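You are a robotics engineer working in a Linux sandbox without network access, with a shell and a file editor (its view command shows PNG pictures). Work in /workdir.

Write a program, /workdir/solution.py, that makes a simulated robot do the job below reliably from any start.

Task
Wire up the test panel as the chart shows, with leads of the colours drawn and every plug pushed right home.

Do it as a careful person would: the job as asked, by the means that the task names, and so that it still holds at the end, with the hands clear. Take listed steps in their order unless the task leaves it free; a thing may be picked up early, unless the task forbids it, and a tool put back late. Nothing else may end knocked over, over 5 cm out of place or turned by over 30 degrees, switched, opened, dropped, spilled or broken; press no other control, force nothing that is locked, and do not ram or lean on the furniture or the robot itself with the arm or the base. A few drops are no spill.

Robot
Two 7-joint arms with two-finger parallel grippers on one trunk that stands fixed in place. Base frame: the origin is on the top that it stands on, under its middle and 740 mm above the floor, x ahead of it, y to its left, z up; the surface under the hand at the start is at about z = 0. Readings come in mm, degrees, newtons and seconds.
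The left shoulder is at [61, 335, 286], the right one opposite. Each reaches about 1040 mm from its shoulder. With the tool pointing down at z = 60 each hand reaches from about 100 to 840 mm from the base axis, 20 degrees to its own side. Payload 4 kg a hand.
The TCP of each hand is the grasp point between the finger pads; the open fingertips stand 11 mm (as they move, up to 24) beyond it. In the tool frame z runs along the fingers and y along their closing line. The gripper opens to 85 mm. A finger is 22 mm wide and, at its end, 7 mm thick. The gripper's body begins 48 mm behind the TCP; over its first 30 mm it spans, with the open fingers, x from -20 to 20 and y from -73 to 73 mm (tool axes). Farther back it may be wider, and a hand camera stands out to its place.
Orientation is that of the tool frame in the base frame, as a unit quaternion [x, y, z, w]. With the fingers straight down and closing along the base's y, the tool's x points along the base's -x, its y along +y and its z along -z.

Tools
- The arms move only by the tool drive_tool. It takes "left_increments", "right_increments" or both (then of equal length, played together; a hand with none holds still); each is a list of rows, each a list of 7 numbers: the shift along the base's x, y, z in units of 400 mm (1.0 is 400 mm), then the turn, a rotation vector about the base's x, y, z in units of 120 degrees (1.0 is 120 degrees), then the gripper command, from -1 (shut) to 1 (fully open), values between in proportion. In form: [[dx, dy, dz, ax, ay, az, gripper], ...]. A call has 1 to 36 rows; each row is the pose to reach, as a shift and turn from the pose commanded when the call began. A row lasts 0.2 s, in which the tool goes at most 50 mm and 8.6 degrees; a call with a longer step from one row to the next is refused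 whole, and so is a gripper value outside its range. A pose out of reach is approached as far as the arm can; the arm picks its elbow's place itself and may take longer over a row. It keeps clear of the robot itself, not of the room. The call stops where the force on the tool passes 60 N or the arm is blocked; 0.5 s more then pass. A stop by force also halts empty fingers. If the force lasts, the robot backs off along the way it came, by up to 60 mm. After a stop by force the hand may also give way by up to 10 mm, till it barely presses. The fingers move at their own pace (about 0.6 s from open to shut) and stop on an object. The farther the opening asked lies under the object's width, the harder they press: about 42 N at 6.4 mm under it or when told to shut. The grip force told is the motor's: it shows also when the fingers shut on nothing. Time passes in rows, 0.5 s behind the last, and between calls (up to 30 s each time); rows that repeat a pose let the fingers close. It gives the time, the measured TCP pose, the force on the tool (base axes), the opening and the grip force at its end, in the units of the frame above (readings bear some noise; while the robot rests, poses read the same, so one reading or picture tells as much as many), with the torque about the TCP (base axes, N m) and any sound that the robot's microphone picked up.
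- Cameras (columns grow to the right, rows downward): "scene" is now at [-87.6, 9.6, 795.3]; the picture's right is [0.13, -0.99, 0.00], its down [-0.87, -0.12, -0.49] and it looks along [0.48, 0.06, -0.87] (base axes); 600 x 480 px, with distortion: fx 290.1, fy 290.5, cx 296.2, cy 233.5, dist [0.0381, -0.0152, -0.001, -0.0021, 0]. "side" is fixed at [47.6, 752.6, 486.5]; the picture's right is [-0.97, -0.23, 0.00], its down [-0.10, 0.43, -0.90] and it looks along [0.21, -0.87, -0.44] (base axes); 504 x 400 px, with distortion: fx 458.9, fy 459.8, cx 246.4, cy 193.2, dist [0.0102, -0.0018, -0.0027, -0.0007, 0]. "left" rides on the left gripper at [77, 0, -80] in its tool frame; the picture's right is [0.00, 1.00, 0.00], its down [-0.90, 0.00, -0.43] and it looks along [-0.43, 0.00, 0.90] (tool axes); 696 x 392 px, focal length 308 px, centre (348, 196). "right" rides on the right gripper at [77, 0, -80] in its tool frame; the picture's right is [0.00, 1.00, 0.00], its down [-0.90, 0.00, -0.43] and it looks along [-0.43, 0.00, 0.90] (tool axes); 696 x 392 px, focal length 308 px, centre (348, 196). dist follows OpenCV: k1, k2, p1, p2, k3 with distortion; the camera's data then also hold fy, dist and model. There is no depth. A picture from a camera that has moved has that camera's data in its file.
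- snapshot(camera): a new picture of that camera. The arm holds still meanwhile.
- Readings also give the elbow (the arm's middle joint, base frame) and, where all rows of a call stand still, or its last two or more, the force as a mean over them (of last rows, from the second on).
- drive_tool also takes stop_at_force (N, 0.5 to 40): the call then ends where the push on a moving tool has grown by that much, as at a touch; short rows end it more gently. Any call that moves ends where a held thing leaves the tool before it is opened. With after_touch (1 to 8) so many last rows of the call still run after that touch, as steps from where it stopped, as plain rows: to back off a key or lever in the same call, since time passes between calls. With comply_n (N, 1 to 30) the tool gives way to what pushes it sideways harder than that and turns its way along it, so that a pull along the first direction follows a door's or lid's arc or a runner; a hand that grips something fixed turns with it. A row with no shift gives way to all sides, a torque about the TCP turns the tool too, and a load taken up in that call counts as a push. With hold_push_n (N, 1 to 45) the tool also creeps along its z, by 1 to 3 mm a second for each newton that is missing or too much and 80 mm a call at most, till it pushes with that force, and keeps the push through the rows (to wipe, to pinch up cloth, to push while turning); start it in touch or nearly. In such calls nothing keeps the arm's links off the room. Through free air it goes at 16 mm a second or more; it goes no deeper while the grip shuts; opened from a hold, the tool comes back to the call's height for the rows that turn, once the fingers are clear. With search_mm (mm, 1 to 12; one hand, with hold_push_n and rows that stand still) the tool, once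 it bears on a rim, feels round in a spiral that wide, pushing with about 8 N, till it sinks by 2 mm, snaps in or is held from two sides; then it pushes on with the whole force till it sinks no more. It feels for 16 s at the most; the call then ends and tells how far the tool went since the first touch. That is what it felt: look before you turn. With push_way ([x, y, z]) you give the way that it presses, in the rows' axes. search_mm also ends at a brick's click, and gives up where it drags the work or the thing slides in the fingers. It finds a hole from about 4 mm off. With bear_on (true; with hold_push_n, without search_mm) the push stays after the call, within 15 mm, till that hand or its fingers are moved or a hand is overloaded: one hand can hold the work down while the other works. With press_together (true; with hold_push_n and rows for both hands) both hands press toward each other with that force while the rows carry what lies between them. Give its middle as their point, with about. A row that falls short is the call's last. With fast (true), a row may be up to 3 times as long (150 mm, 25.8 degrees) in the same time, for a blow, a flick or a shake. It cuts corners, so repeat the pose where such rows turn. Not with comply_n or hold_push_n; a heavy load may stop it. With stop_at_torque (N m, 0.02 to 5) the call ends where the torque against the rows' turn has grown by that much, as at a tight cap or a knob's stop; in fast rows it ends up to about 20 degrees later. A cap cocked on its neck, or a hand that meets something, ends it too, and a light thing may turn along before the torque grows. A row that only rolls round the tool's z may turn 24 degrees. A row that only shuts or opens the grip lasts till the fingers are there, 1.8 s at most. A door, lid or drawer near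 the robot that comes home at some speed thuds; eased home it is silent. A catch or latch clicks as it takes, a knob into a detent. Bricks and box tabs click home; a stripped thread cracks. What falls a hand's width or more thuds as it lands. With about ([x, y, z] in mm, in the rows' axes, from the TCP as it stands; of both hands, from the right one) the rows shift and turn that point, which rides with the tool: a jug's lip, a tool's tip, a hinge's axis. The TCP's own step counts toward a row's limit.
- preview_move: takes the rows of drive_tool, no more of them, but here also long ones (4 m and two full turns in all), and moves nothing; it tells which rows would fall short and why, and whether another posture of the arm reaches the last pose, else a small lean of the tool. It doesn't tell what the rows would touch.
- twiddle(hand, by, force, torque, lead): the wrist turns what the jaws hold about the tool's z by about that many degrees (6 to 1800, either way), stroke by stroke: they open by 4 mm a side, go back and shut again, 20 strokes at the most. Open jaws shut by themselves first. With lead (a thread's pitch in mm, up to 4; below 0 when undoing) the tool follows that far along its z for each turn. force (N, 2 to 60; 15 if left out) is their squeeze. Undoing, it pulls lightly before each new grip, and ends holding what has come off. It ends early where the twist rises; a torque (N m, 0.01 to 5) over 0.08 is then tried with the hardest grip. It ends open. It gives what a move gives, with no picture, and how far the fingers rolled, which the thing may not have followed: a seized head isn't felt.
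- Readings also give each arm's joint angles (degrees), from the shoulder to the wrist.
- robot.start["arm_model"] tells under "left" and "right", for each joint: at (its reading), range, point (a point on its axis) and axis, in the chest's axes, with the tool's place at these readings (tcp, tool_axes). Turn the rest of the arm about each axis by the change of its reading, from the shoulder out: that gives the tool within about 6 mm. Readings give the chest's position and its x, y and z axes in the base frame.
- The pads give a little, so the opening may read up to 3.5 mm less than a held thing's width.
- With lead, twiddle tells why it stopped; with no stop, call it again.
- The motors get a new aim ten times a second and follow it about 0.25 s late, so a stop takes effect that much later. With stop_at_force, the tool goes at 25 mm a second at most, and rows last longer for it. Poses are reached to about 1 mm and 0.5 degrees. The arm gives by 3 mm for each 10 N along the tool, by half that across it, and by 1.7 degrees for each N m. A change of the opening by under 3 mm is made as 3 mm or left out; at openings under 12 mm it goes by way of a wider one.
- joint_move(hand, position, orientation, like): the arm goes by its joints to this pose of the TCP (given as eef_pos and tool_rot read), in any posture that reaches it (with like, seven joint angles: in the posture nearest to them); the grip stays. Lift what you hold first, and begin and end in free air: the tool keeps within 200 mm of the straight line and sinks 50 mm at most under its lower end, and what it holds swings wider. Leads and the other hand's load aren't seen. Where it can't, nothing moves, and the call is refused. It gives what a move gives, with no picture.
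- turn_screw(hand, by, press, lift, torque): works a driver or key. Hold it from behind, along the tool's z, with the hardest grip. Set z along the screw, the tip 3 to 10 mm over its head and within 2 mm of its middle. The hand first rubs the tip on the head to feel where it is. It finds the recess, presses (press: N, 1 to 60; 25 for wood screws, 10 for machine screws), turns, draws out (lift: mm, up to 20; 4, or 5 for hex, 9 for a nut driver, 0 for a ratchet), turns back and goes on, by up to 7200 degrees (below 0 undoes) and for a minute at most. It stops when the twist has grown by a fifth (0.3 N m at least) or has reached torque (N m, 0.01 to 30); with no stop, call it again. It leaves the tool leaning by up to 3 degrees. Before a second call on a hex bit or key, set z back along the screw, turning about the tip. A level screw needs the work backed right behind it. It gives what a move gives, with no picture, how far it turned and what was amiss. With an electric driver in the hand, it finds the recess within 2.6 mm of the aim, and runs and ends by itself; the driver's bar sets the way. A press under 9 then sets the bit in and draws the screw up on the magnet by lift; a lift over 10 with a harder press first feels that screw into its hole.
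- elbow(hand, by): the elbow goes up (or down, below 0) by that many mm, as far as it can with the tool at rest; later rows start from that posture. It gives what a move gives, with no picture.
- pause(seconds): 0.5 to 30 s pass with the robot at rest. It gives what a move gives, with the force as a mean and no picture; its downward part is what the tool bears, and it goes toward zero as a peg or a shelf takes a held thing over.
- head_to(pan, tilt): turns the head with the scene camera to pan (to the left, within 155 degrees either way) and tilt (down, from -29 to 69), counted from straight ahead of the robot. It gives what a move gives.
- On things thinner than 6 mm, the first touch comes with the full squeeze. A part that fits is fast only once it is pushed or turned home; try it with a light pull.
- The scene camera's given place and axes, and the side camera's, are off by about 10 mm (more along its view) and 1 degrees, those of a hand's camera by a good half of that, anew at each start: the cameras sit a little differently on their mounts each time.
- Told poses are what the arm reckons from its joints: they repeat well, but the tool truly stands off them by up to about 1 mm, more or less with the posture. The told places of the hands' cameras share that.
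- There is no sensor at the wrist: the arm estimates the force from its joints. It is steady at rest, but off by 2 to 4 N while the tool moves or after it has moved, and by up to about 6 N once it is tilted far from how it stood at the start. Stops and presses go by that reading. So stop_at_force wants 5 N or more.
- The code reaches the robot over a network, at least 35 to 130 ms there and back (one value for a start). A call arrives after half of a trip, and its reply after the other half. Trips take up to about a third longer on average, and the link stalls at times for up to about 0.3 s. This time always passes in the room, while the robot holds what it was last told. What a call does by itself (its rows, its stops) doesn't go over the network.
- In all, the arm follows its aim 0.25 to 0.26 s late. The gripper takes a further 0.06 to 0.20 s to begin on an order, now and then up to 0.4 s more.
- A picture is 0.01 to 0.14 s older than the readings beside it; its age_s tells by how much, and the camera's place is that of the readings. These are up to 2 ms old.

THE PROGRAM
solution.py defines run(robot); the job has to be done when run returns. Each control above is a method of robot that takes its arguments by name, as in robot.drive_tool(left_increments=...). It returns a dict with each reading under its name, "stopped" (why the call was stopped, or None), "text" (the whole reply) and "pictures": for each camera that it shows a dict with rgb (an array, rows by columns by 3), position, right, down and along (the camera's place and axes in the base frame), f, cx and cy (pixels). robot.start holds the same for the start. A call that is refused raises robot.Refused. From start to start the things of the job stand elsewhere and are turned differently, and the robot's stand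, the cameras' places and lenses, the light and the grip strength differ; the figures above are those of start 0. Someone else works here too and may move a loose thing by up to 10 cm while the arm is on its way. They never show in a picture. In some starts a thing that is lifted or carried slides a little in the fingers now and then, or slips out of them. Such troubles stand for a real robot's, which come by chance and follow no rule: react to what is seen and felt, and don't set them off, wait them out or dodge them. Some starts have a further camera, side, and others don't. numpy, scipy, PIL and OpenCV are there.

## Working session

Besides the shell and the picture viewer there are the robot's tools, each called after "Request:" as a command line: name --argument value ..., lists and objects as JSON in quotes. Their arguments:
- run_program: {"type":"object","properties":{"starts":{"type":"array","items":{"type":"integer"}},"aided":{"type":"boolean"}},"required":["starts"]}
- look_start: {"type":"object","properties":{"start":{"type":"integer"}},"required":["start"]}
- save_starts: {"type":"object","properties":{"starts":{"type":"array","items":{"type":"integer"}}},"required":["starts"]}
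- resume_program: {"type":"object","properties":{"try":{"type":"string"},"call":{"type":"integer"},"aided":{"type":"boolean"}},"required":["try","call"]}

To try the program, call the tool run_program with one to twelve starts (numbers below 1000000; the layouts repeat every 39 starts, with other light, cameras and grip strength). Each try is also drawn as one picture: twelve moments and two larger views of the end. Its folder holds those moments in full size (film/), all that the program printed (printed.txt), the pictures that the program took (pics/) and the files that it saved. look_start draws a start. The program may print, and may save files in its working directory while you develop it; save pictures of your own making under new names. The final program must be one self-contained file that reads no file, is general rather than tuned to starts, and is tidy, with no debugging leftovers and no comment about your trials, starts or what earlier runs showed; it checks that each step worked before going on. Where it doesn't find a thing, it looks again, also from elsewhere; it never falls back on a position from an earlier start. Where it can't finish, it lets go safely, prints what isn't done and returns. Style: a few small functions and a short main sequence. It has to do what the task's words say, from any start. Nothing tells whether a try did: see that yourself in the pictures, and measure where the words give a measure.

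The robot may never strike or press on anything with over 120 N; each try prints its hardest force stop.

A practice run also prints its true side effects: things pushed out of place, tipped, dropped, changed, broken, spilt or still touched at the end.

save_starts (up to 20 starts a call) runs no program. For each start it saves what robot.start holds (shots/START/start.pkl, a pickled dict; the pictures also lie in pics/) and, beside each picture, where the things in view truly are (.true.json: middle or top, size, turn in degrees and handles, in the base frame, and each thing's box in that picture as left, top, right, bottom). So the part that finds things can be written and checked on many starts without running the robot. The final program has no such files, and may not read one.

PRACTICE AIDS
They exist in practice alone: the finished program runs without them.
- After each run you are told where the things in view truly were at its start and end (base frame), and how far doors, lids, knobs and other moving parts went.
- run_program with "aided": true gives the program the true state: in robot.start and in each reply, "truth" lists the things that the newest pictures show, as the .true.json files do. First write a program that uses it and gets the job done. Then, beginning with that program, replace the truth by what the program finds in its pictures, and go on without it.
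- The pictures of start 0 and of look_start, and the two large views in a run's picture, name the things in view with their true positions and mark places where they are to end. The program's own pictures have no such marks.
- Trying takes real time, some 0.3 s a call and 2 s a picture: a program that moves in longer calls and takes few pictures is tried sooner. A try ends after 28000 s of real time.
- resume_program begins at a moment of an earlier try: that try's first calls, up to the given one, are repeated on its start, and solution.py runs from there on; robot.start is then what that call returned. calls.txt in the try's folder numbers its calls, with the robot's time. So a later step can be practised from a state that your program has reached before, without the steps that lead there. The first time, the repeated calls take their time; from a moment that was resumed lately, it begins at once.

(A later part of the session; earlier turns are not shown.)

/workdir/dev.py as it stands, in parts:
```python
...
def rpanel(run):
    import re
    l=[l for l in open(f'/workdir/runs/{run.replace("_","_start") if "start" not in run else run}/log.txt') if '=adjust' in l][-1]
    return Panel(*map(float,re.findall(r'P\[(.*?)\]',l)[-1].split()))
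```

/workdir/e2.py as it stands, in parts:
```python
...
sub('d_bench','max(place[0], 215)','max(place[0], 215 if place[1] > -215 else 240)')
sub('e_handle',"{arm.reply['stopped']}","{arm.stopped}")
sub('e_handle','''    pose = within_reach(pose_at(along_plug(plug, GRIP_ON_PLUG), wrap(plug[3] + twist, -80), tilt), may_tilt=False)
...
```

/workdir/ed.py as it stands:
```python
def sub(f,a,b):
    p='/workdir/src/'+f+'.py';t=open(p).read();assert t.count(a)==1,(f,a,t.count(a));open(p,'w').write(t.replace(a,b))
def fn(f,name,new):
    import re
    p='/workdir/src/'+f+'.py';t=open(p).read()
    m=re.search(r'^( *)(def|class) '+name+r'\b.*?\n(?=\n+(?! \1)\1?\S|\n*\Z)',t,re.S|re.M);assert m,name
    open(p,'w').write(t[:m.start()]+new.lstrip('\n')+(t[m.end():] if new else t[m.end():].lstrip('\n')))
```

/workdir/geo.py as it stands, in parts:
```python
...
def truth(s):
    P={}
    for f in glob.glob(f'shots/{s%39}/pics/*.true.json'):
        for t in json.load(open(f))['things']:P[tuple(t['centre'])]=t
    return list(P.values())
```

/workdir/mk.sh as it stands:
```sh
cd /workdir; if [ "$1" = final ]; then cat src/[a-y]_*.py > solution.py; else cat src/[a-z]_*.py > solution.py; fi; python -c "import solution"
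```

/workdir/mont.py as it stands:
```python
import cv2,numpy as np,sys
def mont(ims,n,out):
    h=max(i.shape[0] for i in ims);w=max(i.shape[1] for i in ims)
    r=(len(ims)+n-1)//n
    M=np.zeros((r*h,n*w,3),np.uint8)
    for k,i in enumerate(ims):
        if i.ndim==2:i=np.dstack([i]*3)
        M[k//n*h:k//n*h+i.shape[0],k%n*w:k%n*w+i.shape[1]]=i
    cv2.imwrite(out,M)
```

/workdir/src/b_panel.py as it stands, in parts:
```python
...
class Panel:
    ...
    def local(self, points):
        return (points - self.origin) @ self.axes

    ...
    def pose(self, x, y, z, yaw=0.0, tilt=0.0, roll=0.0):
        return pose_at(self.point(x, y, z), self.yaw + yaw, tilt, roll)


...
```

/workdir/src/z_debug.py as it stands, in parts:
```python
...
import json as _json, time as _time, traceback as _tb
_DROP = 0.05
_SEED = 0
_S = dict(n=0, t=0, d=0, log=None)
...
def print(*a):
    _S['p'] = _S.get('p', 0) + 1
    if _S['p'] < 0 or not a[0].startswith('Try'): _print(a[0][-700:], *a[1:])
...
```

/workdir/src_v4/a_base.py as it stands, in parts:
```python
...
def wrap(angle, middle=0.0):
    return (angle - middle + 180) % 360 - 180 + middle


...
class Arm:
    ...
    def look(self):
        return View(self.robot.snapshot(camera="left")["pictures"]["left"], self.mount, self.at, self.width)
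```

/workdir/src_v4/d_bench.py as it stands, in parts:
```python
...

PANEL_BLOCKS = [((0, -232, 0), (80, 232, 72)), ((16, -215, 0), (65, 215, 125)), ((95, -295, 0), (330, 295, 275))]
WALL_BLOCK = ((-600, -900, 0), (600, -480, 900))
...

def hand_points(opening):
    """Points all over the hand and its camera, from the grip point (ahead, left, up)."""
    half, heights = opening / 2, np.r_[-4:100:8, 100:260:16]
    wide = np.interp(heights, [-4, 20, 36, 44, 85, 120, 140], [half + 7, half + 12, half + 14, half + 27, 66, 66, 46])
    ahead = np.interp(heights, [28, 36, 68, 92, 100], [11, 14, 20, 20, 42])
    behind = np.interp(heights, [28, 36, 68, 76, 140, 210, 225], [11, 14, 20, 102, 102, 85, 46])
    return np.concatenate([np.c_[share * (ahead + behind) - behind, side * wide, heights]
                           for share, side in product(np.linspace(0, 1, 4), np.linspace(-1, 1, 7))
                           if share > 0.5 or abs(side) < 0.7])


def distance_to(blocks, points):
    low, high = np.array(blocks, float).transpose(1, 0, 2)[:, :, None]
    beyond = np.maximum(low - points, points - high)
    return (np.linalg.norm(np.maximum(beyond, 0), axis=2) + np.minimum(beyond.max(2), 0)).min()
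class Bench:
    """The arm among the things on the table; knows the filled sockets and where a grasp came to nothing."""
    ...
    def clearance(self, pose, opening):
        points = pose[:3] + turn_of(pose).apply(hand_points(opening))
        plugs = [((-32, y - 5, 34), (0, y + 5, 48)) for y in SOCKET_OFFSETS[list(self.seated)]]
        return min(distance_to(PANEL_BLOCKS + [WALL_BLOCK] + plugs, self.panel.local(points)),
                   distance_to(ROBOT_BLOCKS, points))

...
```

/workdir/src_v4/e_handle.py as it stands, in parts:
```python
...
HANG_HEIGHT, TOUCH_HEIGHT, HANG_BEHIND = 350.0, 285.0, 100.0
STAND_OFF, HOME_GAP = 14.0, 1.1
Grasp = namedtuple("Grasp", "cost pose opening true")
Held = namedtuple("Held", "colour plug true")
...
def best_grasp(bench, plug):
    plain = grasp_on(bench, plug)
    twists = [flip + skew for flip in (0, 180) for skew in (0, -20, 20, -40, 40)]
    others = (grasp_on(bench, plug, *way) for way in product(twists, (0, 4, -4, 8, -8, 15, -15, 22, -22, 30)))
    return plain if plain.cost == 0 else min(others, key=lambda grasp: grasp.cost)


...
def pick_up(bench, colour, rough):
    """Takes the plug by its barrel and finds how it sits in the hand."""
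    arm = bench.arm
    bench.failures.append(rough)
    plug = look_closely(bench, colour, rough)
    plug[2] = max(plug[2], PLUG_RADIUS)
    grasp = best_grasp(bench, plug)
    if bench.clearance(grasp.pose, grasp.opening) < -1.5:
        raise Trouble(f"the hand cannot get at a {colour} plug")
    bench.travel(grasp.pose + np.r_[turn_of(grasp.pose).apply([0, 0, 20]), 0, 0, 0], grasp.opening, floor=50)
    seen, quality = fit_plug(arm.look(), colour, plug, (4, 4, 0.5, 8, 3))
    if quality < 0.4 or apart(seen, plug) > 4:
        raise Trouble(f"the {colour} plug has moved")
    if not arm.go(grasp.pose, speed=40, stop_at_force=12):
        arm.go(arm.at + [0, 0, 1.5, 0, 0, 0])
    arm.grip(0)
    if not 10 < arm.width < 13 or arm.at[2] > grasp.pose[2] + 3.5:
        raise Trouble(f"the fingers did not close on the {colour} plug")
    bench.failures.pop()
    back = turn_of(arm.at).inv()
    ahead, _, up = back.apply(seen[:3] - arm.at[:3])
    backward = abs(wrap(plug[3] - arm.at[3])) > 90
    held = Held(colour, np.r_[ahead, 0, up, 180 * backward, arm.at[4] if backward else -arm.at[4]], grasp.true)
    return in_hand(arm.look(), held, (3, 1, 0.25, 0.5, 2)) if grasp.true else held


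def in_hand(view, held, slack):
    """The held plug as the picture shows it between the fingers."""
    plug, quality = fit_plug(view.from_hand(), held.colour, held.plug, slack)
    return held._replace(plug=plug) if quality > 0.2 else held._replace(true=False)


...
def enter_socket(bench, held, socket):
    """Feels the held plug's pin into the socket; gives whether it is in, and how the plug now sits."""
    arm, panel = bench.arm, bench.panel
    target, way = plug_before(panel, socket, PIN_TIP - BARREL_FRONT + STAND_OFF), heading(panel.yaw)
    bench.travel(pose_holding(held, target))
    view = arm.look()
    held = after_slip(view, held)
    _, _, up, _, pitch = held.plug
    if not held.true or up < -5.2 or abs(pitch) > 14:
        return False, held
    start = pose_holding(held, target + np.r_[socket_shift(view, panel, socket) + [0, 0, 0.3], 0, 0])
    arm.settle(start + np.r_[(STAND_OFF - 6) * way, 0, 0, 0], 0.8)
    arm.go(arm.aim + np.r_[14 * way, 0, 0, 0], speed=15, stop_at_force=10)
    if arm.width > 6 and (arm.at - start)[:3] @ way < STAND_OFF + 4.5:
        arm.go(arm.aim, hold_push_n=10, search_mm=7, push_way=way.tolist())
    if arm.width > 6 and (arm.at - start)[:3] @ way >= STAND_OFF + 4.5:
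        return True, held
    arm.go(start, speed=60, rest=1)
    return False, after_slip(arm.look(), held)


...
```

View /workdir/v/m.png

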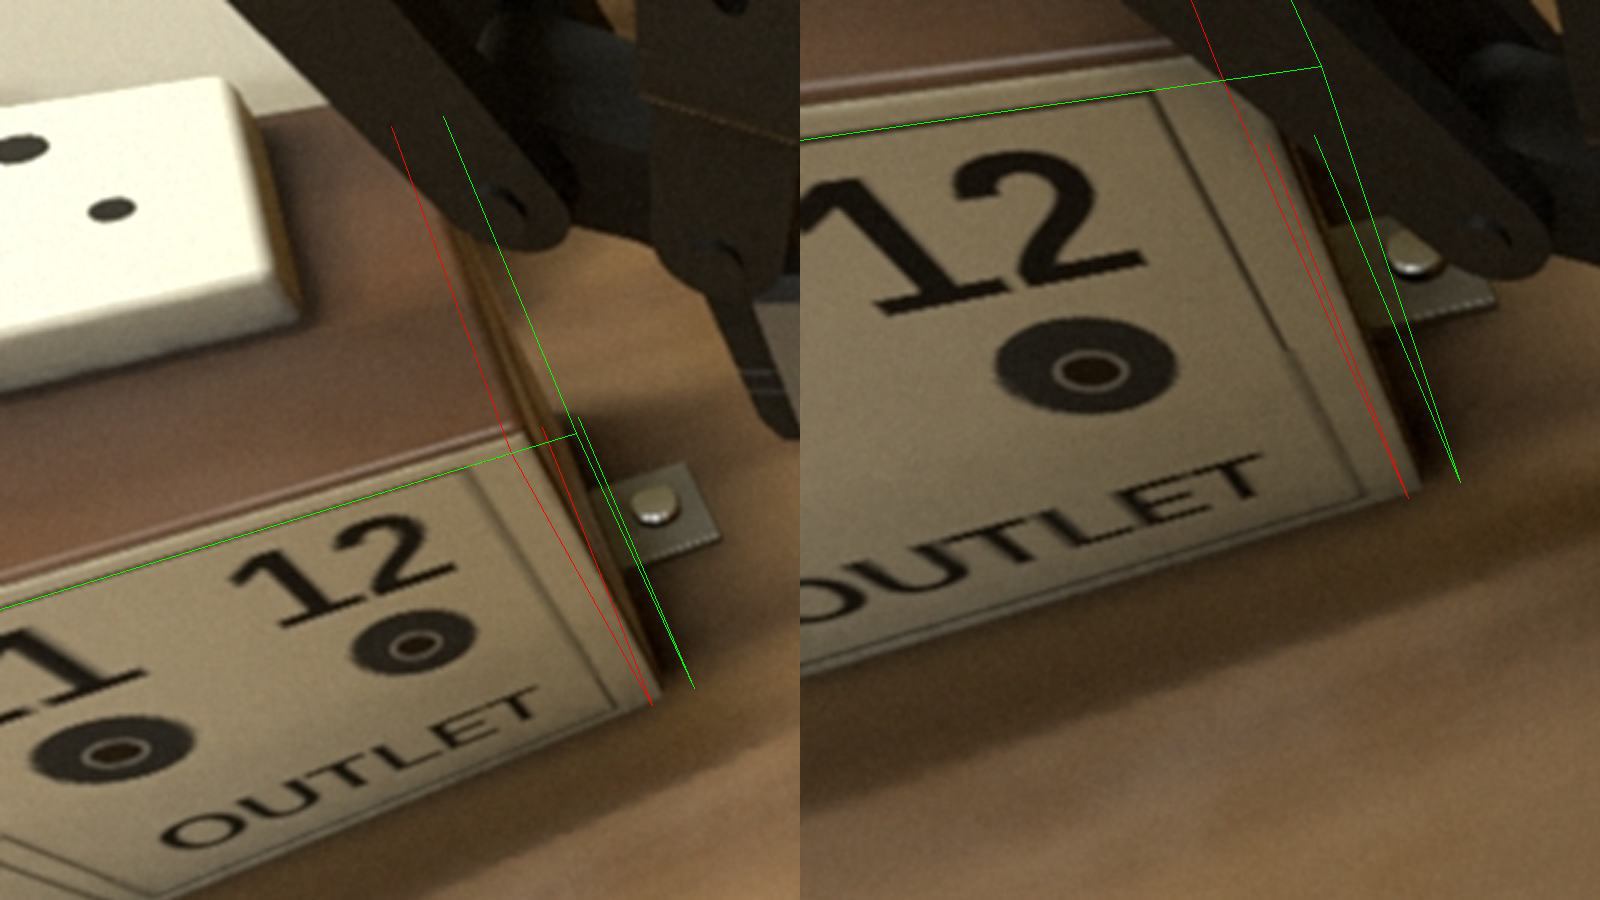

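```bash
cd /workdir && cat geo.py | head -30; ls shots | tr '\n' ' '; cat t23.py
```

```text
import numpy as np,cv2,pickle,json,glob
def proj(p,X):
    d=X-np.array(p['position'])
    z=d@np.array(p['along']);x=d@np.array(p['right'])/z;y=d@np.array(p['down'])/z
    if 'dist' in p:
        k1,k2,p1,p2,k3=p['dist'];r=x*x+y*y;g=1+k1*r+k2*r*r
        x,y=x*g+2*p1*x*y+p2*(r+2*x*x),y*g+p1*(r+2*y*y)+2*p2*x*y
    return np.stack([np.where(z>0,p['f']*x+p['cx'],-9),p.get('fy',p['f'])*y+p['cy']],-1)
def top(p,x0=-100,x1=800,y0=-700,y1=600,s=2.,z=0):
    X,Y=np.meshgrid(np.arange(x1,x0,-s),np.arange(y1,y0,-s),indexing='ij')
    uv=proj(p,np.stack([X,Y,X*0+z],-1)).astype(np.float32)
    return cv2.remap(np.ascontiguousarray(p['rgb'][...,::-1]),uv,None,cv2.INTER_LINEAR)
def start(s):return pickle.load(open(f'shots/{s}/start.pkl','rb'))
def load(f):
    p=json.load(open(f[:-4]+'.json'));p['rgb']=cv2.imread(f)[...,::-1].copy()
    for k in('position','right','down','along'):p[k]=np.array(p[k])
    return p
def truth(s):
    P={}
    for f in glob.glob(f'shots/{s%39}/pics/*.true.json'):
        for t in json.load(open(f))['things']:P[tuple(t['centre'])]=t
    return list(P.values())
0 1 10 11 12 13 14 15 16 17 18 19 2 20 21 22 23 24 25 26 27 28 29 3 30 31 32 33 34 35 36 37 38 39 4 5 6 7 8 9 exec(open('dev.py').read())
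import re
for d in sorted(glob.glob(f'runs/{sys.argv[1]}_start*')):
    run=d.split('/')[-1]
    try:P=rpanel(run)
    except Exception:continue
    out=[];last=''
    for l in open(d+'/log.txt'):
        m=re.search(r'>(park|plug_first_end|plug_second_end)',l)
        if m:last=m[1]
        m=re.search(r'>pick_up +(\w+) \[(.*?)\]',l)
        if m and last in('park','plug_first_end'):
            p=np.array(m[2].split(),float);out.append('%s%s(%d %d %d)'%('P' if last=='park' else '',m[1][:3],*P.local(p[:3])[:2],p[3]));last=''
    print(run[4:],*out)
```

```bash
cd /workdir && python - <<'E'
from ed import *
fn('d_bench','hand_points','''
def hand_points(opening):
    """Points all over the hand and its camera, from the grip point (ahead, left, up)."""
    half, heights = opening / 2, np.r_[-4:100:8, 100:260:16]
    wide = np.interp(heights, [-4, 20, 36, 44, 68, 85, 120, 140],
                     [half + 7, half + 12, half + 14, half + 27, 0.4 * half + 54, 66, 66, 46])
    deep = np.interp(heights, [28, 36, 68, 92, 100], [11, 14, 20, 20, 42])
    behind = np.interp(heights, [140, 210, 225], [102, 85, 46])
    sides = np.linspace(-1, 1, 7)
    body = [np.c_[share * deep, side * wide, heights] for share, side in product(sides[::2], sides)]
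    camera = [np.c_[share * behind, side * wide, heights][heights > 70]
              for share, side in product((-1, -0.6), sides[1:-1])]
    return np.concatenate(body + camera)
''')
sub('d_bench','((0, -232, 0), (80, 232, 72))','((0, -234, 0), (80, 234, 75))')
sub('e_handle','''    if not 10 < arm.width < 13 or arm.at[2] > grasp.pose[2] + 3.5:
''','''    if not 10 < arm.width < 13:
''')
sub('e_handle','''    held = Held(colour, np.r_[ahead, 0, up, 180 * backward, arm.at[4] if backward else -arm.at[4]], grasp.true)
    return in_hand(arm.look(), held, (3, 1, 0.25, 0.5, 2)) if grasp.true else held
''','''    held = Held(colour, np.r_[ahead, 0, max(up, -7), 180 * backward, arm.at[4] if backward else -arm.at[4]],
                grasp.true and up > SHALLOW)
    return in_hand(arm.look(), held, (3, 1, 0.25, 0.5, 2)) if held.true else held
''')
sub('e_handle','up < -5.2 or','up < SHALLOW or')
sub('e_handle','STAND_OFF, HOME_GAP = 14.0, 1.1','STAND_OFF, HOME_GAP, SHALLOW = 14.0, 1.1, -5.2')
E
cat > t34.py <<'E'
from dev import *
import dev,re
old={}
for f in sorted(glob.glob('/workdir/src_v4/[a-y]_*.py')):exec(open(f).read(),old)
print(json.dumps(truth(0))[:600])
faces={}
for d in sorted(glob.glob('runs/0[12]*')):
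    try:faces[int(d.split('start')[1])%39]=rpanel(d[5:])
    except Exception:pass
for s in sorted(faces):
    P=faces[s];out=[]
    for t in truth(s):
        if 'plug' in t['name']:
            p=np.r_[t['centre'][:2],5.6,wrap(t['turn']+90),0] if 'turn' in t else None
            if p is None:continue
            a=old['best_grasp'](old['Bench'](None,P),p);b=best_grasp(Bench(None,P),p)
            if abs(a.cost-b.cost)>1:out.append('%s(%d %d %d) %.0f->%.0f cl %.1f true %s'%(t['name'][:3],*P.local(p[:3])[:2],p[3],a.cost,b.cost,Bench(None,P).clearance(b.pose,b.opening),b.true))
    if out:print(s,*out)
print(sorted(set(range(39))-set(faces)))
E
python t34.py
```

```text
[{"name": "red patch lead", "centre": [149.0, 247.0, 4.0], "corners": [[94.0, 254.0, 2.0], [108.0, 211.0, 3.0], [227.0, 239.0, 7.0], [210.0, 295.0, 6.0]], "top_z": 7.0}, {"name": "red banana plug", "centre": [235.0, 303.0, 6.0], "size": [12.0, 12.0, 56.0], "yaw": -73.0, "tilt": 90, "foot_top_z": [0.0, 12.0], "box": [469, 0, 481, 41]}, {"name": "red banana plug", "centre": [252.0, 246.0, 6.0], "size": [12.0, 12.0, 56.0], "yaw": -75.0, "tilt": 90, "foot_top_z": [0.0, 13.0], "box": [423, 8, 435, 56]}, {"name": "red patch lead", "centre": [209.0, -42.0, 3.0], "corners": [[158.0, -20.0, 2.0], [160.
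[0, 7, 10, 38]
```

```bash
cd /workdir && sed -i "s/'turn'/'yaw'/g; /json.dumps/d" t34.py && python t34.py
```

```text
2 red(-1 294 24) 0->45 cl 7.8 true False
5 yel(29 -281 -33) 130->210 cl -9.0 true True
8 yel(-23 -298 -28) 11->12 cl 9.1 true True
11 yel(13 -297 24) 0->6 cl 6.4 true True
13 red(34 283 22) 121->187 cl -7.1 true True
17 yel(-27 -291 -13) 0->6 cl 6.0 true True
21 red(61 351 16) 36->35 cl 5.5 true False red(78 295 16) 80->122 cl 4.3 true False
22 red(2 286 6) 33->45 cl 12.4 true False
24 red(55 287 -5) 30->78 cl -0.2 true True yel(70 -302 -37) 110->122 cl 2.2 true False
30 red(-16 307 36) 10->12 cl 5.3 true True yel(23 -278 -6) 76->115 cl 7.9 true False
36 yel(24 -285 1) 35->66 cl 3.8 true False
[0, 7, 10, 38]
```

```bash
cd /workdir && python - <<'E'
from dev import *
from ed import *
b=Bench(None,rpanel('021_125'))
for z in (8.3,16,20):print(z,b.clearance(np.array([397.3,-345,z,-28.1,0,-11]),18))
print(best_grasp(b,np.array([402.4,-348.2,5.8,-28.1,-0.1])))
sub('z_debug','_DROP = 0.05\n','_DROP = 0\n')
E
sh mk.sh
```

```text
8.3 -1.5519741460027205
16 1.2376364898590282
20 1.4523844537546153
Grasp(cost=np.float64(12.0), pose=array([ 396.96, -345.3 ,    7.  ,  -28.1 ,    8.  ,    0.  ]), opening=np.float64(24.0), true=True)
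```

Request:
run_program --starts '[164,186,153,158,178,141,138,122,117,124,127,155]'

```text
start 164: the program ran to its end; ended at 940 s after 552 calls; force stops 0; side effects: none; picture: runs/024_start164/film.png
truly, at the start (base frame, mm): red patch lead middle [370.0, 345.0, 3.0]; red banana plug middle [468.0, 312.0, 6.0], turned -125.0 degrees; red banana plug middle [434.0, 264.0, 6.0], turned -125.0 degrees; red patch lead middle [216.0, -128.0, 3.0]; red banana plug middle [305.0, -77.0, 6.0], turned -77.0 degrees; red banana plug middle [318.0, -133.0, 6.0], turned -77.0 degrees; yellow patch lead middle [301.0, -328.0, 3.0]; yellow banana plug middle [402.0, -348.0, 6.0], turned -118.0 degrees; yellow banana plug middle [375.0, -399.0, 6.0], turned -118.0 degrees; yellow patch lead middle [250.0, 6.0, 3.0]; yellow banana plug middle [350.0, 30.0, 6.0], turned -93.0 degrees; yellow banana plug middle [347.0, -28.0, 6.0], turned -93.0 degrees; blue patch lead middle [268.0, 132.0, 3.0]; blue banana plug middle [364.0, 169.0, 6.0], turned -85.0 degrees; blue banana plug middle [368.0, 111.0, 6.0], turned -85.0 degrees; black patch lead middle [293.0, -170.0, 3.0]
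truly, at the end (base frame, mm): red patch lead middle [320.0, 63.0, 21.0]; red banana plug middle [413.0, 122.0, 42.0], turned -90.0 degrees; red banana plug middle [413.0, 6.0, 42.0], turned -90.0 degrees; red patch lead middle [319.0, 120.0, 20.0]; red banana plug middle [413.0, 158.0, 42.0], turned -90.0 degrees; red banana plug middle [413.0, 82.0, 42.0], turned -90.0 degrees; yellow patch lead middle [321.0, -88.0, 20.0]; yellow banana plug middle [413.0, -30.0, 42.0], turned -90.0 degrees; yellow banana plug middle [413.0, -146.0, 42.0], turned -90.0 degrees; yellow patch lead middle [319.0, -212.0, 27.0]; yellow banana plug middle [413.0, -182.0, 42.0], turned 90.0 degrees; yellow banana plug middle [413.0, -258.0, 42.0], turned -90.0 degrees; blue patch lead middle [320.0, -161.0, 22.0]; blue banana plug middle [413.0, -106.0, 42.0], turned -90.0 degrees; blue banana plug middle [413.0, -222.0, 42.0], turned -90.0 degrees; black patch lead middle [321.0, -21.0, 23.0]
end 552 939.6 93

start 186: the program ran to its end; ended at 1185 s after 683 calls; force stops 0; side effects: none; picture: runs/024_start186/film.png
truly, at the start (base frame, mm): red patch lead middle [162.0, 224.0, 3.0]; red banana plug middle [224.0, 305.0, 6.0], turned -54.0 degrees; red banana plug middle [258.0, 258.0, 6.0], turned -54.0 degrees; red patch lead middle [81.0, -127.0, 4.0]; red banana plug middle [178.0, -80.0, 6.0], turned -79.0 degrees; red banana plug middle [176.0, -135.0, 6.0], turned -74.0 degrees; yellow patch lead middle [198.0, -347.0, 3.0]; yellow banana plug middle [299.0, -328.0, 6.0], turned -96.0 degrees; yellow banana plug middle [294.0, -386.0, 6.0], turned -96.0 degrees; yellow patch lead middle [141.0, -9.0, 3.0]; yellow banana plug middle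 [236.0, 30.0, 6.0], turned -84.0 degrees; yellow banana plug middle [242.0, -27.0, 6.0], turned -84.0 degrees; blue patch lead middle [51.0, 116.0, 3.0]; blue banana plug middle [151.0, 138.0, 6.0], turned -94.0 degrees; blue banana plug middle [147.0, 80.0, 6.0], turned -94.0 degrees; black patch lead middle [110.0, -195.0, 4.0]
truly, at the end (base frame, mm): red patch lead middle [170.0, 124.0, 18.0]; red banana plug middle [263.0, 158.0, 42.0], turned -90.0 degrees; red banana plug middle [263.0, 82.0, 42.0], turned -90.0 degrees; red patch lead middle [171.0, 60.0, 21.0]; red banana plug middle [263.0, 122.0, 42.0], turned -90.0 degrees; red banana plug middle [263.0, 6.0, 42.0], turned -90.0 degrees; yellow patch lead middle [182.0, -85.0, 24.0]; yellow banana plug middle [263.0, -146.0, 42.0], turned -90.0 degrees; yellow banana plug middle [263.0, -30.0, 42.0], turned -90.0 degrees; yellow patch lead middle [169.0, -214.0, 25.0]; yellow banana plug middle [263.0, -182.0, 42.0], turned 90.0 degrees; yellow banana plug middle [263.0, -258.0, 42.0], turned -90.0 degrees; blue patch lead middle [172.0, -157.0, 29.0]; blue banana plug middle [263.0, -106.0, 42.0], turned 90.0 degrees; blue banana plug middle [263.0, -222.0, 42.0], turned 89.0 degrees; black patch lead middle [170.0, -15.0, 21.0]
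end 683 1185.2 114

start 153: the program ran to its end; ended at 903 s after 540 calls; force stops 0; side effects: none; picture: runs/024_start153/film.png
truly, at the start (base frame, mm): red patch lead middle [302.0, 356.0, 3.0]; red banana plug middle [404.0, 369.0, 6.0], turned -99.0 degrees; red banana plug middle [395.0, 312.0, 6.0], turned -99.0 degrees; red patch lead middle [225.0, -23.0, 3.0]; red banana plug middle [328.0, -30.0, 6.0], turned -110.0 degrees; red banana plug middle [308.0, -84.0, 6.0], turned -110.0 degrees; yellow patch lead middle [351.0, -316.0, 3.0]; yellow banana plug middle [450.0, -285.0, 6.0], turned -89.0 degrees; yellow banana plug middle [450.0, -343.0, 6.0], turned -89.0 degrees; yellow patch lead middle [233.0, 68.0, 3.0]; yellow banana plug middle [324.0, 99.0, 6.0], turned -88.0 degrees; yellow banana plug middle [339.0, 43.0, 6.0], turned -93.0 degrees; blue patch lead middle [230.0, 153.0, 3.0]; blue banana plug middle [311.0, 218.0, 6.0], turned -67.0 degrees; blue banana plug middle [332.0, 163.0, 6.0], turned -69.0 degrees; black patch lead middle [291.0, -243.0, 3.0]
truly, at the end (base frame, mm): red patch lead middle [319.0, 170.0, 20.0]; red banana plug middle [413.0, 208.0, 42.0], turned -90.0 degrees; red banana plug middle [413.0, 132.0, 42.0], turned -90.0 degrees; red patch lead middle [320.0, 115.0, 21.0]; red banana plug middle [413.0, 172.0, 42.0], turned -90.0 degrees; red banana plug middle [413.0, 56.0, 42.0], turned -90.0 degrees; yellow patch lead middle [332.0, -36.0, 25.0]; yellow banana plug middle [413.0, -96.0, 42.0], turned -90.0 degrees; yellow banana plug middle [413.0, 20.0, 42.0], turned -90.0 degrees; yellow patch lead middle [319.0, -166.0, 20.0]; yellow banana plug middle [413.0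, -132.0, 42.0], turned -90.0 degrees; yellow banana plug middle [413.0, -208.0, 42.0], turned -90.0 degrees; blue patch lead middle [321.0, -108.0, 28.0]; blue banana plug middle [413.0, -56.0, 42.0], turned 90.0 degrees; blue banana plug middle [413.0, -172.0, 42.0], turned -71.0 degrees; black patch lead middle [321.0, 38.0, 20.0]
end 540 902.5 77

start 158: the program ran to its end; ended at 911 s after 554 calls; force stops 0; side effects: none; picture: runs/024_start158/film.png
truly, at the start (base frame, mm): red patch lead middle [220.0, 283.0, 3.0]; red banana plug middle [299.0, 349.0, 6.0], turned -66.0 degrees; red banana plug middle [322.0, 296.0, 6.0], turned -66.0 degrees; red patch lead middle [169.0, -82.0, 3.0]; red banana plug middle [252.0, -22.0, 6.0], turned -71.0 degrees; red banana plug middle [271.0, -77.0, 6.0], turned -71.0 degrees; yellow patch lead middle [191.0, -240.0, 3.0]; yellow banana plug middle [293.0, -258.0, 6.0], turned -116.0 degrees; yellow banana plug middle [267.0, -310.0, 6.0], turned -116.0 degrees; yellow patch lead middle [160.0, 19.0, 3.0]; yellow banana plug middle [245.0, 77.0, 6.0], turned -72.0 degrees; yellow banana plug middle [263.0, 22.0, 6.0], turned -72.0 degrees; blue patch lead middle [139.0, 195.0, 3.0]; blue banana plug middle [237.0, 226.0, 6.0], turned -89.0 degrees; blue banana plug middle [238.0, 168.0, 6.0], turned -89.0 degrees; black patch lead middle [184.0, -156.0, 3.0]
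truly, at the end (base frame, mm): red patch lead middle [219.0, 170.0, 20.0]; red banana plug middle [313.0, 208.0, 42.0], turned -90.0 degrees; red banana plug middle [313.0, 132.0, 42.0], turned -90.0 degrees; red patch lead middle [224.0, 113.0, 17.0]; red banana plug middle [313.0, 172.0, 42.0], turned -90.0 degrees; red banana plug middle [313.0, 56.0, 42.0], turned -90.0 degrees; yellow patch lead middle [220.0, -40.0, 23.0]; yellow banana plug middle [313.0, 20.0, 42.0], turned -90.0 degrees; yellow banana plug middle [313.0, -96.0, 42.0], turned -90.0 degrees; yellow patch lead middle [219.0, -162.0, 29.0]; yellow banana plug middle [313.0, -132.0, 42.0], turned 90.0 degrees; yellow banana plug middle [313.0, -208.0, 42.0], turned -92.0 degrees; blue patch lead middle [221.0, -109.0, 26.0]; blue banana plug middle [313.0, -56.0, 42.0], turned 89.0 degrees; blue banana plug middle [313.0, -172.0, 42.0], turned -88.0 degrees; black patch lead middle [221.0, 38.0, 20.0]
end 554 910.6 81

start 178: the program ran to its end; ended at 5192 s after 3066 calls; force stops 0; side effects: none; picture: runs/024_start178/film.png
truly, at the start (base frame, mm): red patch lead middle [326.0, 206.0, 3.0]; red banana plug middle [421.0, 245.0, 6.0], turned -84.0 degrees; red banana plug middle [427.0, 187.0, 6.0], turned -84.0 degrees; red patch lead middle [223.0, -128.0, 3.0]; red banana plug middle [326.0, -136.0, 6.0], turned -111.0 degrees; red banana plug middle [305.0, -190.0, 6.0], turned -111.0 degrees; yellow patch lead middle [269.0, -438.0, 3.0]; yellow banana plug middle [359.0, -389.0, 6.0], turned -78.0 degrees; yellow banana plug middle [372.0, -446.0, 6.0], turned -78.0 degrees; yellow patch lead middle [231.0, -17.0, 3.0]; yellow banana plug middle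 [334.0, -19.0, 6.0], turned -108.0 degrees; yellow banana plug middle [317.0, -74.0, 6.0], turned -108.0 degrees; blue patch lead middle [186.0, 91.0, 3.0]; blue banana plug middle [288.0, 80.0, 6.0], turned -112.0 degrees; blue banana plug middle [266.0, 27.0, 6.0], turned -112.0 degrees; black patch lead middle [267.0, -301.0, 3.0]
truly, at the end (base frame, mm): red patch lead middle [321.0, -62.0, 21.0]; red banana plug middle [413.0, -4.0, 42.0], turned -90.0 degrees; red banana plug middle [413.0, -120.0, 42.0], turned -90.0 degrees; red patch lead middle [319.0, -6.0, 20.0]; red banana plug middle [413.0, 32.0, 42.0], turned -90.0 degrees; red banana plug middle [413.0, -44.0, 42.0], turned -90.0 degrees; yellow patch lead middle [321.0, -212.0, 21.0]; yellow banana plug middle [413.0, -156.0, 42.0], turned -90.0 degrees; yellow banana plug middle [413.0, -272.0, 42.0], turned -90.0 degrees; yellow patch lead middle [341.0, -317.0, 15.0]; yellow banana plug middle [413.0, -308.0, 42.0], turned 90.0 degrees; yellow banana plug middle [437.0, -375.0, 6.0], turned 85.0 degrees; blue patch lead middle [315.0, -271.0, 11.0]; blue banana plug middle [413.0, -232.0, 42.0], turned -90.0 degrees; blue banana plug middle [401.0, -350.0, 6.0], turned -111.0 degrees; black patch lead middle [321.0, -137.0, 21.0]
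Not done: the blue lead from socket 8 to socket 11.
Not done: the yellow lead from socket 10 to socket 12.
end 3066 5191.7 497

start 141: the program ran to its end; ended at 983 s after 555 calls; force stops 0; side effects: none; picture: runs/024_start141/film.png
truly, at the start (base frame, mm): red patch lead middle [284.0, 326.0, 3.0]; red banana plug middle [385.0, 346.0, 6.0], turned -95.0 degrees; red banana plug middle [380.0, 288.0, 6.0], turned -95.0 degrees; red patch lead middle [137.0, -35.0, 3.0]; red banana plug middle [239.0, -17.0, 6.0], turned -96.0 degrees; red banana plug middle [232.0, -75.0, 6.0], turned -96.0 degrees; yellow patch lead middle [300.0, -267.0, 3.0]; yellow banana plug middle [396.0, -302.0, 6.0], turned -127.0 degrees; yellow banana plug middle [362.0, -349.0, 6.0], turned -127.0 degrees; yellow patch lead middle [170.0, 75.0, 3.0]; yellow banana plug middle [273.0, 87.0, 6.0], turned -101.0 degrees; yellow banana plug middle [262.0, 30.0, 6.0], turned -101.0 degrees; blue patch lead middle [169.0, 154.0, 3.0]; blue banana plug middle [263.0, 196.0, 6.0], turned -81.0 degrees; blue banana plug middle [272.0, 138.0, 6.0], turned -82.0 degrees; black patch lead middle [86.0, -146.0, 3.0]
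truly, at the end (base frame, mm): red patch lead middle [221.0, 115.0, 21.0]; red banana plug middle [313.0, 172.0, 42.0], turned -90.0 degrees; red banana plug middle [313.0, 56.0, 42.0], turned -90.0 degrees; red patch lead middle [219.0, 170.0, 20.0]; red banana plug middle [313.0, 208.0, 42.0], turned -90.0 degrees; red banana plug middle [313.0, 132.0, 42.0], turned -90.0 degrees; yellow patch lead middle [232.0, -36.0, 25.0]; yellow banana plug middle [313.0, -96.0, 42.0], turned -90.0 degrees; yellow banana plug middle [313.0, 20.0, 42.0], turned -90.0 degrees; yellow patch lead middle [219.0, -162.0, 29.0]; yellow banana plug middle [313.0, -132.0, 42.0], turned 90.0 degrees; yellow banana plug middle [313.0, -208.0, 42.0], turned -90.0 degrees; blue patch lead middle [221.0, -108.0, 27.0]; blue banana plug middle [313.0, -56.0, 42.0], turned 91.0 degrees; blue banana plug middle [313.0, -172.0, 42.0], turned -89.0 degrees; black patch lead middle [220.0, 38.0, 21.0]
end 555 982.5 77

start 138: the program ran to its end; ended at 947 s after 554 calls; force stops 0; side effects: none; picture: runs/024_start138/film.png
truly, at the start (base frame, mm): red patch lead middle [301.0, 296.0, 3.0]; red banana plug middle [387.0, 352.0, 6.0], turned -74.0 degrees; red banana plug middle [404.0, 296.0, 6.0], turned -74.0 degrees; red patch lead middle [151.0, -53.0, 3.0]; red banana plug middle [242.0, -6.0, 6.0], turned -79.0 degrees; red banana plug middle [253.0, -63.0, 6.0], turned -79.0 degrees; yellow patch lead middle [186.0, -279.0, 3.0]; yellow banana plug middle [286.0, -255.0, 6.0], turned -93.0 degrees; yellow banana plug middle [283.0, -313.0, 6.0], turned -93.0 degrees; yellow patch lead middle [179.0, 80.0, 3.0]; yellow banana plug middle [281.0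, 93.0, 6.0], turned -99.0 degrees; yellow banana plug middle [272.0, 35.0, 6.0], turned -99.0 degrees; blue patch lead middle [127.0, 150.0, 3.0]; blue banana plug middle [211.0, 209.0, 6.0], turned -71.0 degrees; blue banana plug middle [230.0, 154.0, 6.0], turned -71.0 degrees; black patch lead middle [145.0, -144.0, 3.0]
truly, at the end (base frame, mm): red patch lead middle [220.0, 115.0, 21.0]; red banana plug middle [313.0, 172.0, 42.0], turned -90.0 degrees; red banana plug middle [313.0, 56.0, 42.0], turned -90.0 degrees; red patch lead middle [219.0, 168.0, 20.0]; red banana plug middle [313.0, 208.0, 42.0], turned -90.0 degrees; red banana plug middle [313.0, 132.0, 42.0], turned -90.0 degrees; yellow patch lead middle [220.0, -36.0, 22.0]; yellow banana plug middle [313.0, 20.0, 42.0], turned -90.0 degrees; yellow banana plug middle [313.0, -96.0, 42.0], turned -90.0 degrees; yellow patch lead middle [219.0, -162.0, 28.0]; yellow banana plug middle [313.0, -132.0, 42.0], turned 90.0 degrees; yellow banana plug middle [313.0, -208.0, 42.0], turned -87.0 degrees; blue patch lead middle [221.0, -110.0, 26.0]; blue banana plug middle [313.0, -56.0, 42.0], turned 90.0 degrees; blue banana plug middle [313.0, -172.0, 42.0], turned -85.0 degrees; black patch lead middle [221.0, 39.0, 21.0]
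end 554 947.3 89

start 122: the program ran to its end; ended at 915 s after 533 calls; force stops 0; side effects: none; picture: runs/024_start122/film.png
truly, at the start (base frame, mm): red patch lead middle [239.0, 325.0, 3.0]; red banana plug middle [342.0, 329.0, 6.0], turned -104.0 degrees; red banana plug middle [328.0, 273.0, 6.0], turned -104.0 degrees; red patch lead middle [183.0, -74.0, 3.0]; red banana plug middle [281.0, -45.0, 6.0], turned -90.0 degrees; red banana plug middle [281.0, -103.0, 6.0], turned -90.0 degrees; yellow patch lead middle [300.0, -261.0, 3.0]; yellow banana plug middle [404.0, -281.0, 6.0], turned -123.0 degrees; yellow banana plug middle [372.0, -329.0, 6.0], turned -123.0 degrees; yellow patch lead middle [172.0, 34.0, 3.0]; yellow banana plug middle [272.0, 57.0, 6.0], turned -93.0 degrees; yellow banana plug middle [268.0, -1.0, 6.0], turned -93.0 degrees; blue patch lead middle [164.0, 186.0, 3.0]; blue banana plug middle [263.0, 213.0, 6.0], turned -91.0 degrees; blue banana plug middle [262.0, 155.0, 6.0], turned -91.0 degrees; black patch lead middle [227.0, -189.0, 3.0]
truly, at the end (base frame, mm): red patch lead middle [269.0, 170.0, 21.0]; red banana plug middle [363.0, 208.0, 42.0], turned -90.0 degrees; red banana plug middle [363.0, 132.0, 42.0], turned -90.0 degrees; red patch lead middle [270.0, 115.0, 21.0]; red banana plug middle [363.0, 172.0, 42.0], turned -90.0 degrees; red banana plug middle [363.0, 56.0, 42.0], turned -90.0 degrees; yellow patch lead middle [333.0, -41.0, 30.0]; yellow banana plug middle [363.0, -96.0, 42.0], turned -88.0 degrees; yellow banana plug middle [363.0, 20.0, 42.0], turned -90.0 degrees; yellow patch lead middle [269.0, -162.0, 28.0]; yellow banana plug middle [363.0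, -132.0, 42.0], turned 90.0 degrees; yellow banana plug middle [363.0, -208.0, 42.0], turned -91.0 degrees; blue patch lead middle [271.0, -110.0, 26.0]; blue banana plug middle [363.0, -56.0, 42.0], turned 91.0 degrees; blue banana plug middle [363.0, -172.0, 42.0], turned -88.0 degrees; black patch lead middle [270.0, 37.0, 22.0]
end 533 914.9 79

start 117: the program ran to its end; ended at 968 s after 585 calls; force stops 0; side effects: none; picture: runs/024_start117/film.png
truly, at the start (base frame, mm): red patch lead middle [149.0, 247.0, 4.0]; red banana plug middle [235.0, 303.0, 6.0], turned -73.0 degrees; red banana plug middle [252.0, 246.0, 6.0], turned -75.0 degrees; red patch lead middle [209.0, -42.0, 3.0]; red banana plug middle [307.0, -11.0, 6.0], turned -89.0 degrees; red banana plug middle [308.0, -69.0, 6.0], turned -89.0 degrees; yellow patch lead middle [235.0, -260.0, 3.0]; yellow banana plug middle [337.0, -278.0, 6.0], turned -116.0 degrees; yellow banana plug middle [311.0, -330.0, 6.0], turned -116.0 degrees; yellow patch lead middle [197.0, 87.0, 3.0]; yellow banana plug middle [298.0, 106.0, 6.0], turned -96.0 degrees; yellow banana plug middle [292.0, 49.0, 6.0], turned -96.0 degrees; blue patch lead middle [223.0, 242.0, 3.0]; blue banana plug middle [323.0, 220.0, 6.0], turned -120.0 degrees; blue banana plug middle [295.0, 169.0, 6.0], turned -119.0 degrees; black patch lead middle [155.0, -143.0, 3.0]
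truly, at the end (base frame, mm): red patch lead middle [273.0, 109.0, 30.0]; red banana plug middle [363.0, 56.0, 42.0], turned 98.0 degrees; red banana plug middle [363.0, 172.0, 42.0], turned -90.0 degrees; red patch lead middle [268.0, 170.0, 21.0]; red banana plug middle [363.0, 208.0, 42.0], turned -90.0 degrees; red banana plug middle [363.0, 132.0, 42.0], turned -90.0 degrees; yellow patch lead middle [271.0, -38.0, 21.0]; yellow banana plug middle [363.0, 20.0, 42.0], turned -90.0 degrees; yellow banana plug middle [363.0, -96.0, 42.0], turned -90.0 degrees; yellow patch lead middle [268.0, -162.0, 28.0]; yellow banana plug middle [363.0, -132.0, 42.0], turned 91.0 degrees; yellow banana plug middle [363.0, -208.0, 42.0], turned -88.0 degrees; blue patch lead middle [271.0, -109.0, 22.0]; blue banana plug middle [363.0, -56.0, 42.0], turned -90.0 degrees; blue banana plug middle [363.0, -172.0, 42.0], turned -90.0 degrees; black patch lead middle [271.0, 38.0, 20.0]
end 585 967.5 88

start 124: the program ran to its end; ended at 878 s after 538 calls; force stops 0; side effects: none; picture: runs/024_start124/film.png
truly, at the start (base frame, mm): red patch lead middle [274.0, 402.0, 3.0]; red banana plug middle [376.0, 400.0, 6.0], turned -108.0 degrees; red banana plug middle [359.0, 344.0, 6.0], turned -108.0 degrees; red patch lead middle [226.0, 35.0, 3.0]; red banana plug middle [328.0, 45.0, 6.0], turned -101.0 degrees; red banana plug middle [317.0, -12.0, 6.0], turned -101.0 degrees; yellow patch lead middle [136.0, -174.0, 3.0]; yellow banana plug middle [239.0, -171.0, 6.0], turned -105.0 degrees; yellow banana plug middle [224.0, -227.0, 6.0], turned -105.0 degrees; yellow patch lead middle [170.0, 130.0, 3.0]; yellow banana plug middle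 [273.0, 128.0, 6.0], turned -108.0 degrees; yellow banana plug middle [255.0, 73.0, 6.0], turned -108.0 degrees; blue patch lead middle [243.0, 182.0, 3.0]; blue banana plug middle [327.0, 229.0, 6.0], turned -67.0 degrees; blue banana plug middle [349.0, 176.0, 6.0], turned -67.0 degrees; black patch lead middle [223.0, -119.0, 3.0]
truly, at the end (base frame, mm): red patch lead middle [269.0, 221.0, 20.0]; red banana plug middle [363.0, 258.0, 42.0], turned -90.0 degrees; red banana plug middle [363.0, 182.0, 42.0], turned -90.0 degrees; red patch lead middle [270.0, 165.0, 21.0]; red banana plug middle [363.0, 222.0, 42.0], turned -90.0 degrees; red banana plug middle [363.0, 106.0, 42.0], turned -90.0 degrees; yellow patch lead middle [270.0, 11.0, 21.0]; yellow banana plug middle [363.0, 70.0, 42.0], turned -90.0 degrees; yellow banana plug middle [363.0, -46.0, 42.0], turned -90.0 degrees; yellow patch lead middle [269.0, -113.0, 21.0]; yellow banana plug middle [363.0, -82.0, 42.0], turned -90.0 degrees; yellow banana plug middle [363.0, -158.0, 42.0], turned -90.0 degrees; blue patch lead middle [272.0, -51.0, 21.0]; blue banana plug middle [363.0, -6.0, 42.0], turned -90.0 degrees; blue banana plug middle [363.0, -122.0, 42.0], turned -90.0 degrees; black patch lead middle [271.0, 89.0, 21.0]
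end 538 878.0 79

start 127: the program ran to its end; ended at 871 s after 534 calls; force stops 0; side effects: none; picture: runs/024_start127/film.png
truly, at the start (base frame, mm): red patch lead middle [312.0, 390.0, 3.0]; red banana plug middle [415.0, 384.0, 6.0], turned -110.0 degrees; red banana plug middle [395.0, 329.0, 6.0], turned -110.0 degrees; red patch lead middle [267.0, 12.0, 3.0]; red banana plug middle [369.0, 25.0, 6.0], turned -99.0 degrees; red banana plug middle [360.0, -32.0, 6.0], turned -99.0 degrees; yellow patch lead middle [388.0, -326.0, 3.0]; yellow banana plug middle [463.0, -256.0, 6.0], turned -63.0 degrees; yellow banana plug middle [489.0, -308.0, 6.0], turned -63.0 degrees; yellow patch lead middle [233.0, 121.0, 3.0]; yellow banana plug middle [332.0, 149.0, 6.0], turned -91.0 degrees; yellow banana plug middle [331.0, 91.0, 6.0], turned -90.0 degrees; blue patch lead middle [296.0, 213.0, 3.0]; blue banana plug middle [392.0, 250.0, 6.0], turned -85.0 degrees; blue banana plug middle [397.0, 192.0, 6.0], turned -85.0 degrees; black patch lead middle [275.0, -197.0, 3.0]
truly, at the end (base frame, mm): red patch lead middle [319.0, 221.0, 20.0]; red banana plug middle [413.0, 258.0, 42.0], turned -90.0 degrees; red banana plug middle [413.0, 182.0, 42.0], turned -90.0 degrees; red patch lead middle [320.0, 164.0, 21.0]; red banana plug middle [413.0, 222.0, 42.0], turned -90.0 degrees; red banana plug middle [413.0, 106.0, 42.0], turned -90.0 degrees; yellow patch lead middle [320.0, 14.0, 22.0]; yellow banana plug middle [413.0, 70.0, 42.0], turned -90.0 degrees; yellow banana plug middle [413.0, -46.0, 42.0], turned -90.0 degrees; yellow patch lead middle [319.0, -112.0, 28.0]; yellow banana plug middle [413.0, -82.0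, 42.0], turned 89.0 degrees; yellow banana plug middle [413.0, -158.0, 42.0], turned -91.0 degrees; blue patch lead middle [321.0, -60.0, 27.0]; blue banana plug middle [413.0, -6.0, 42.0], turned 91.0 degrees; blue banana plug middle [413.0, -122.0, 42.0], turned -87.0 degrees; black patch lead middle [321.0, 89.0, 20.0]
end 534 870.6 82

start 155: the program ran to its end; ended at 2569 s after 1604 calls; force stops 0; side effects: none; picture: runs/024_start155/film.png
truly, at the start (base frame, mm): red patch lead middle [184.0, 377.0, 3.0]; red banana plug middle [286.0, 369.0, 6.0], turned -111.0 degrees; red banana plug middle [265.0, 314.0, 6.0], turned -111.0 degrees; red patch lead middle [199.0, -9.0, 3.0]; red banana plug middle [295.0, 29.0, 6.0], turned -85.0 degrees; red banana plug middle [300.0, -29.0, 6.0], turned -85.0 degrees; yellow patch lead middle [262.0, -248.0, 3.0]; yellow banana plug middle [357.0, -210.0, 6.0], turned -85.0 degrees; yellow banana plug middle [362.0, -268.0, 6.0], turned -85.0 degrees; yellow patch lead middle [243.0, 134.0, 6.0]; yellow banana plug middle [346.0, 133.0, 6.0], turned -111.0 degrees; yellow banana plug middle [325.0, 79.0, 6.0], turned -111.0 degrees; blue patch lead middle [146.0, 107.0, 3.0]; blue banana plug middle [232.0, 163.0, 6.0], turned -73.0 degrees; blue banana plug middle [249.0, 108.0, 6.0], turned -73.0 degrees; black patch lead middle [145.0, -140.0, 3.0]
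truly, at the end (base frame, mm): red patch lead middle [188.0, 383.0, 3.0]; red banana plug middle [286.0, 369.0, 6.0], turned -112.0 degrees; red banana plug middle [280.0, 354.0, 6.0], turned -92.0 degrees; red patch lead middle [268.0, 219.0, 21.0]; red banana plug middle [363.0, 258.0, 42.0], turned -90.0 degrees; red banana plug middle [363.0, 182.0, 42.0], turned -90.0 degrees; yellow patch lead middle [269.0, -118.0, 22.0]; yellow banana plug middle [363.0, -82.0, 42.0], turned -90.0 degrees; yellow banana plug middle [363.0, -158.0, 42.0], turned -90.0 degrees; yellow patch lead middle [332.0, 4.0, 31.0]; yellow banana plug middle [363.0, -46.0, 42.0], turned 90.0 degrees; yellow banana plug middle [363.0, 70.0, 42.0], turned -90.0 degrees; blue patch lead middle [271.0, -61.0, 20.0]; blue banana plug middle [363.0, -6.0, 42.0], turned -90.0 degrees; blue banana plug middle [363.0, -122.0, 42.0], turned -90.0 degrees; black patch lead middle [271.0, 89.0, 21.0]
Not done: the red lead from socket 2 to socket 5.
end 1604 2568.9 439
```

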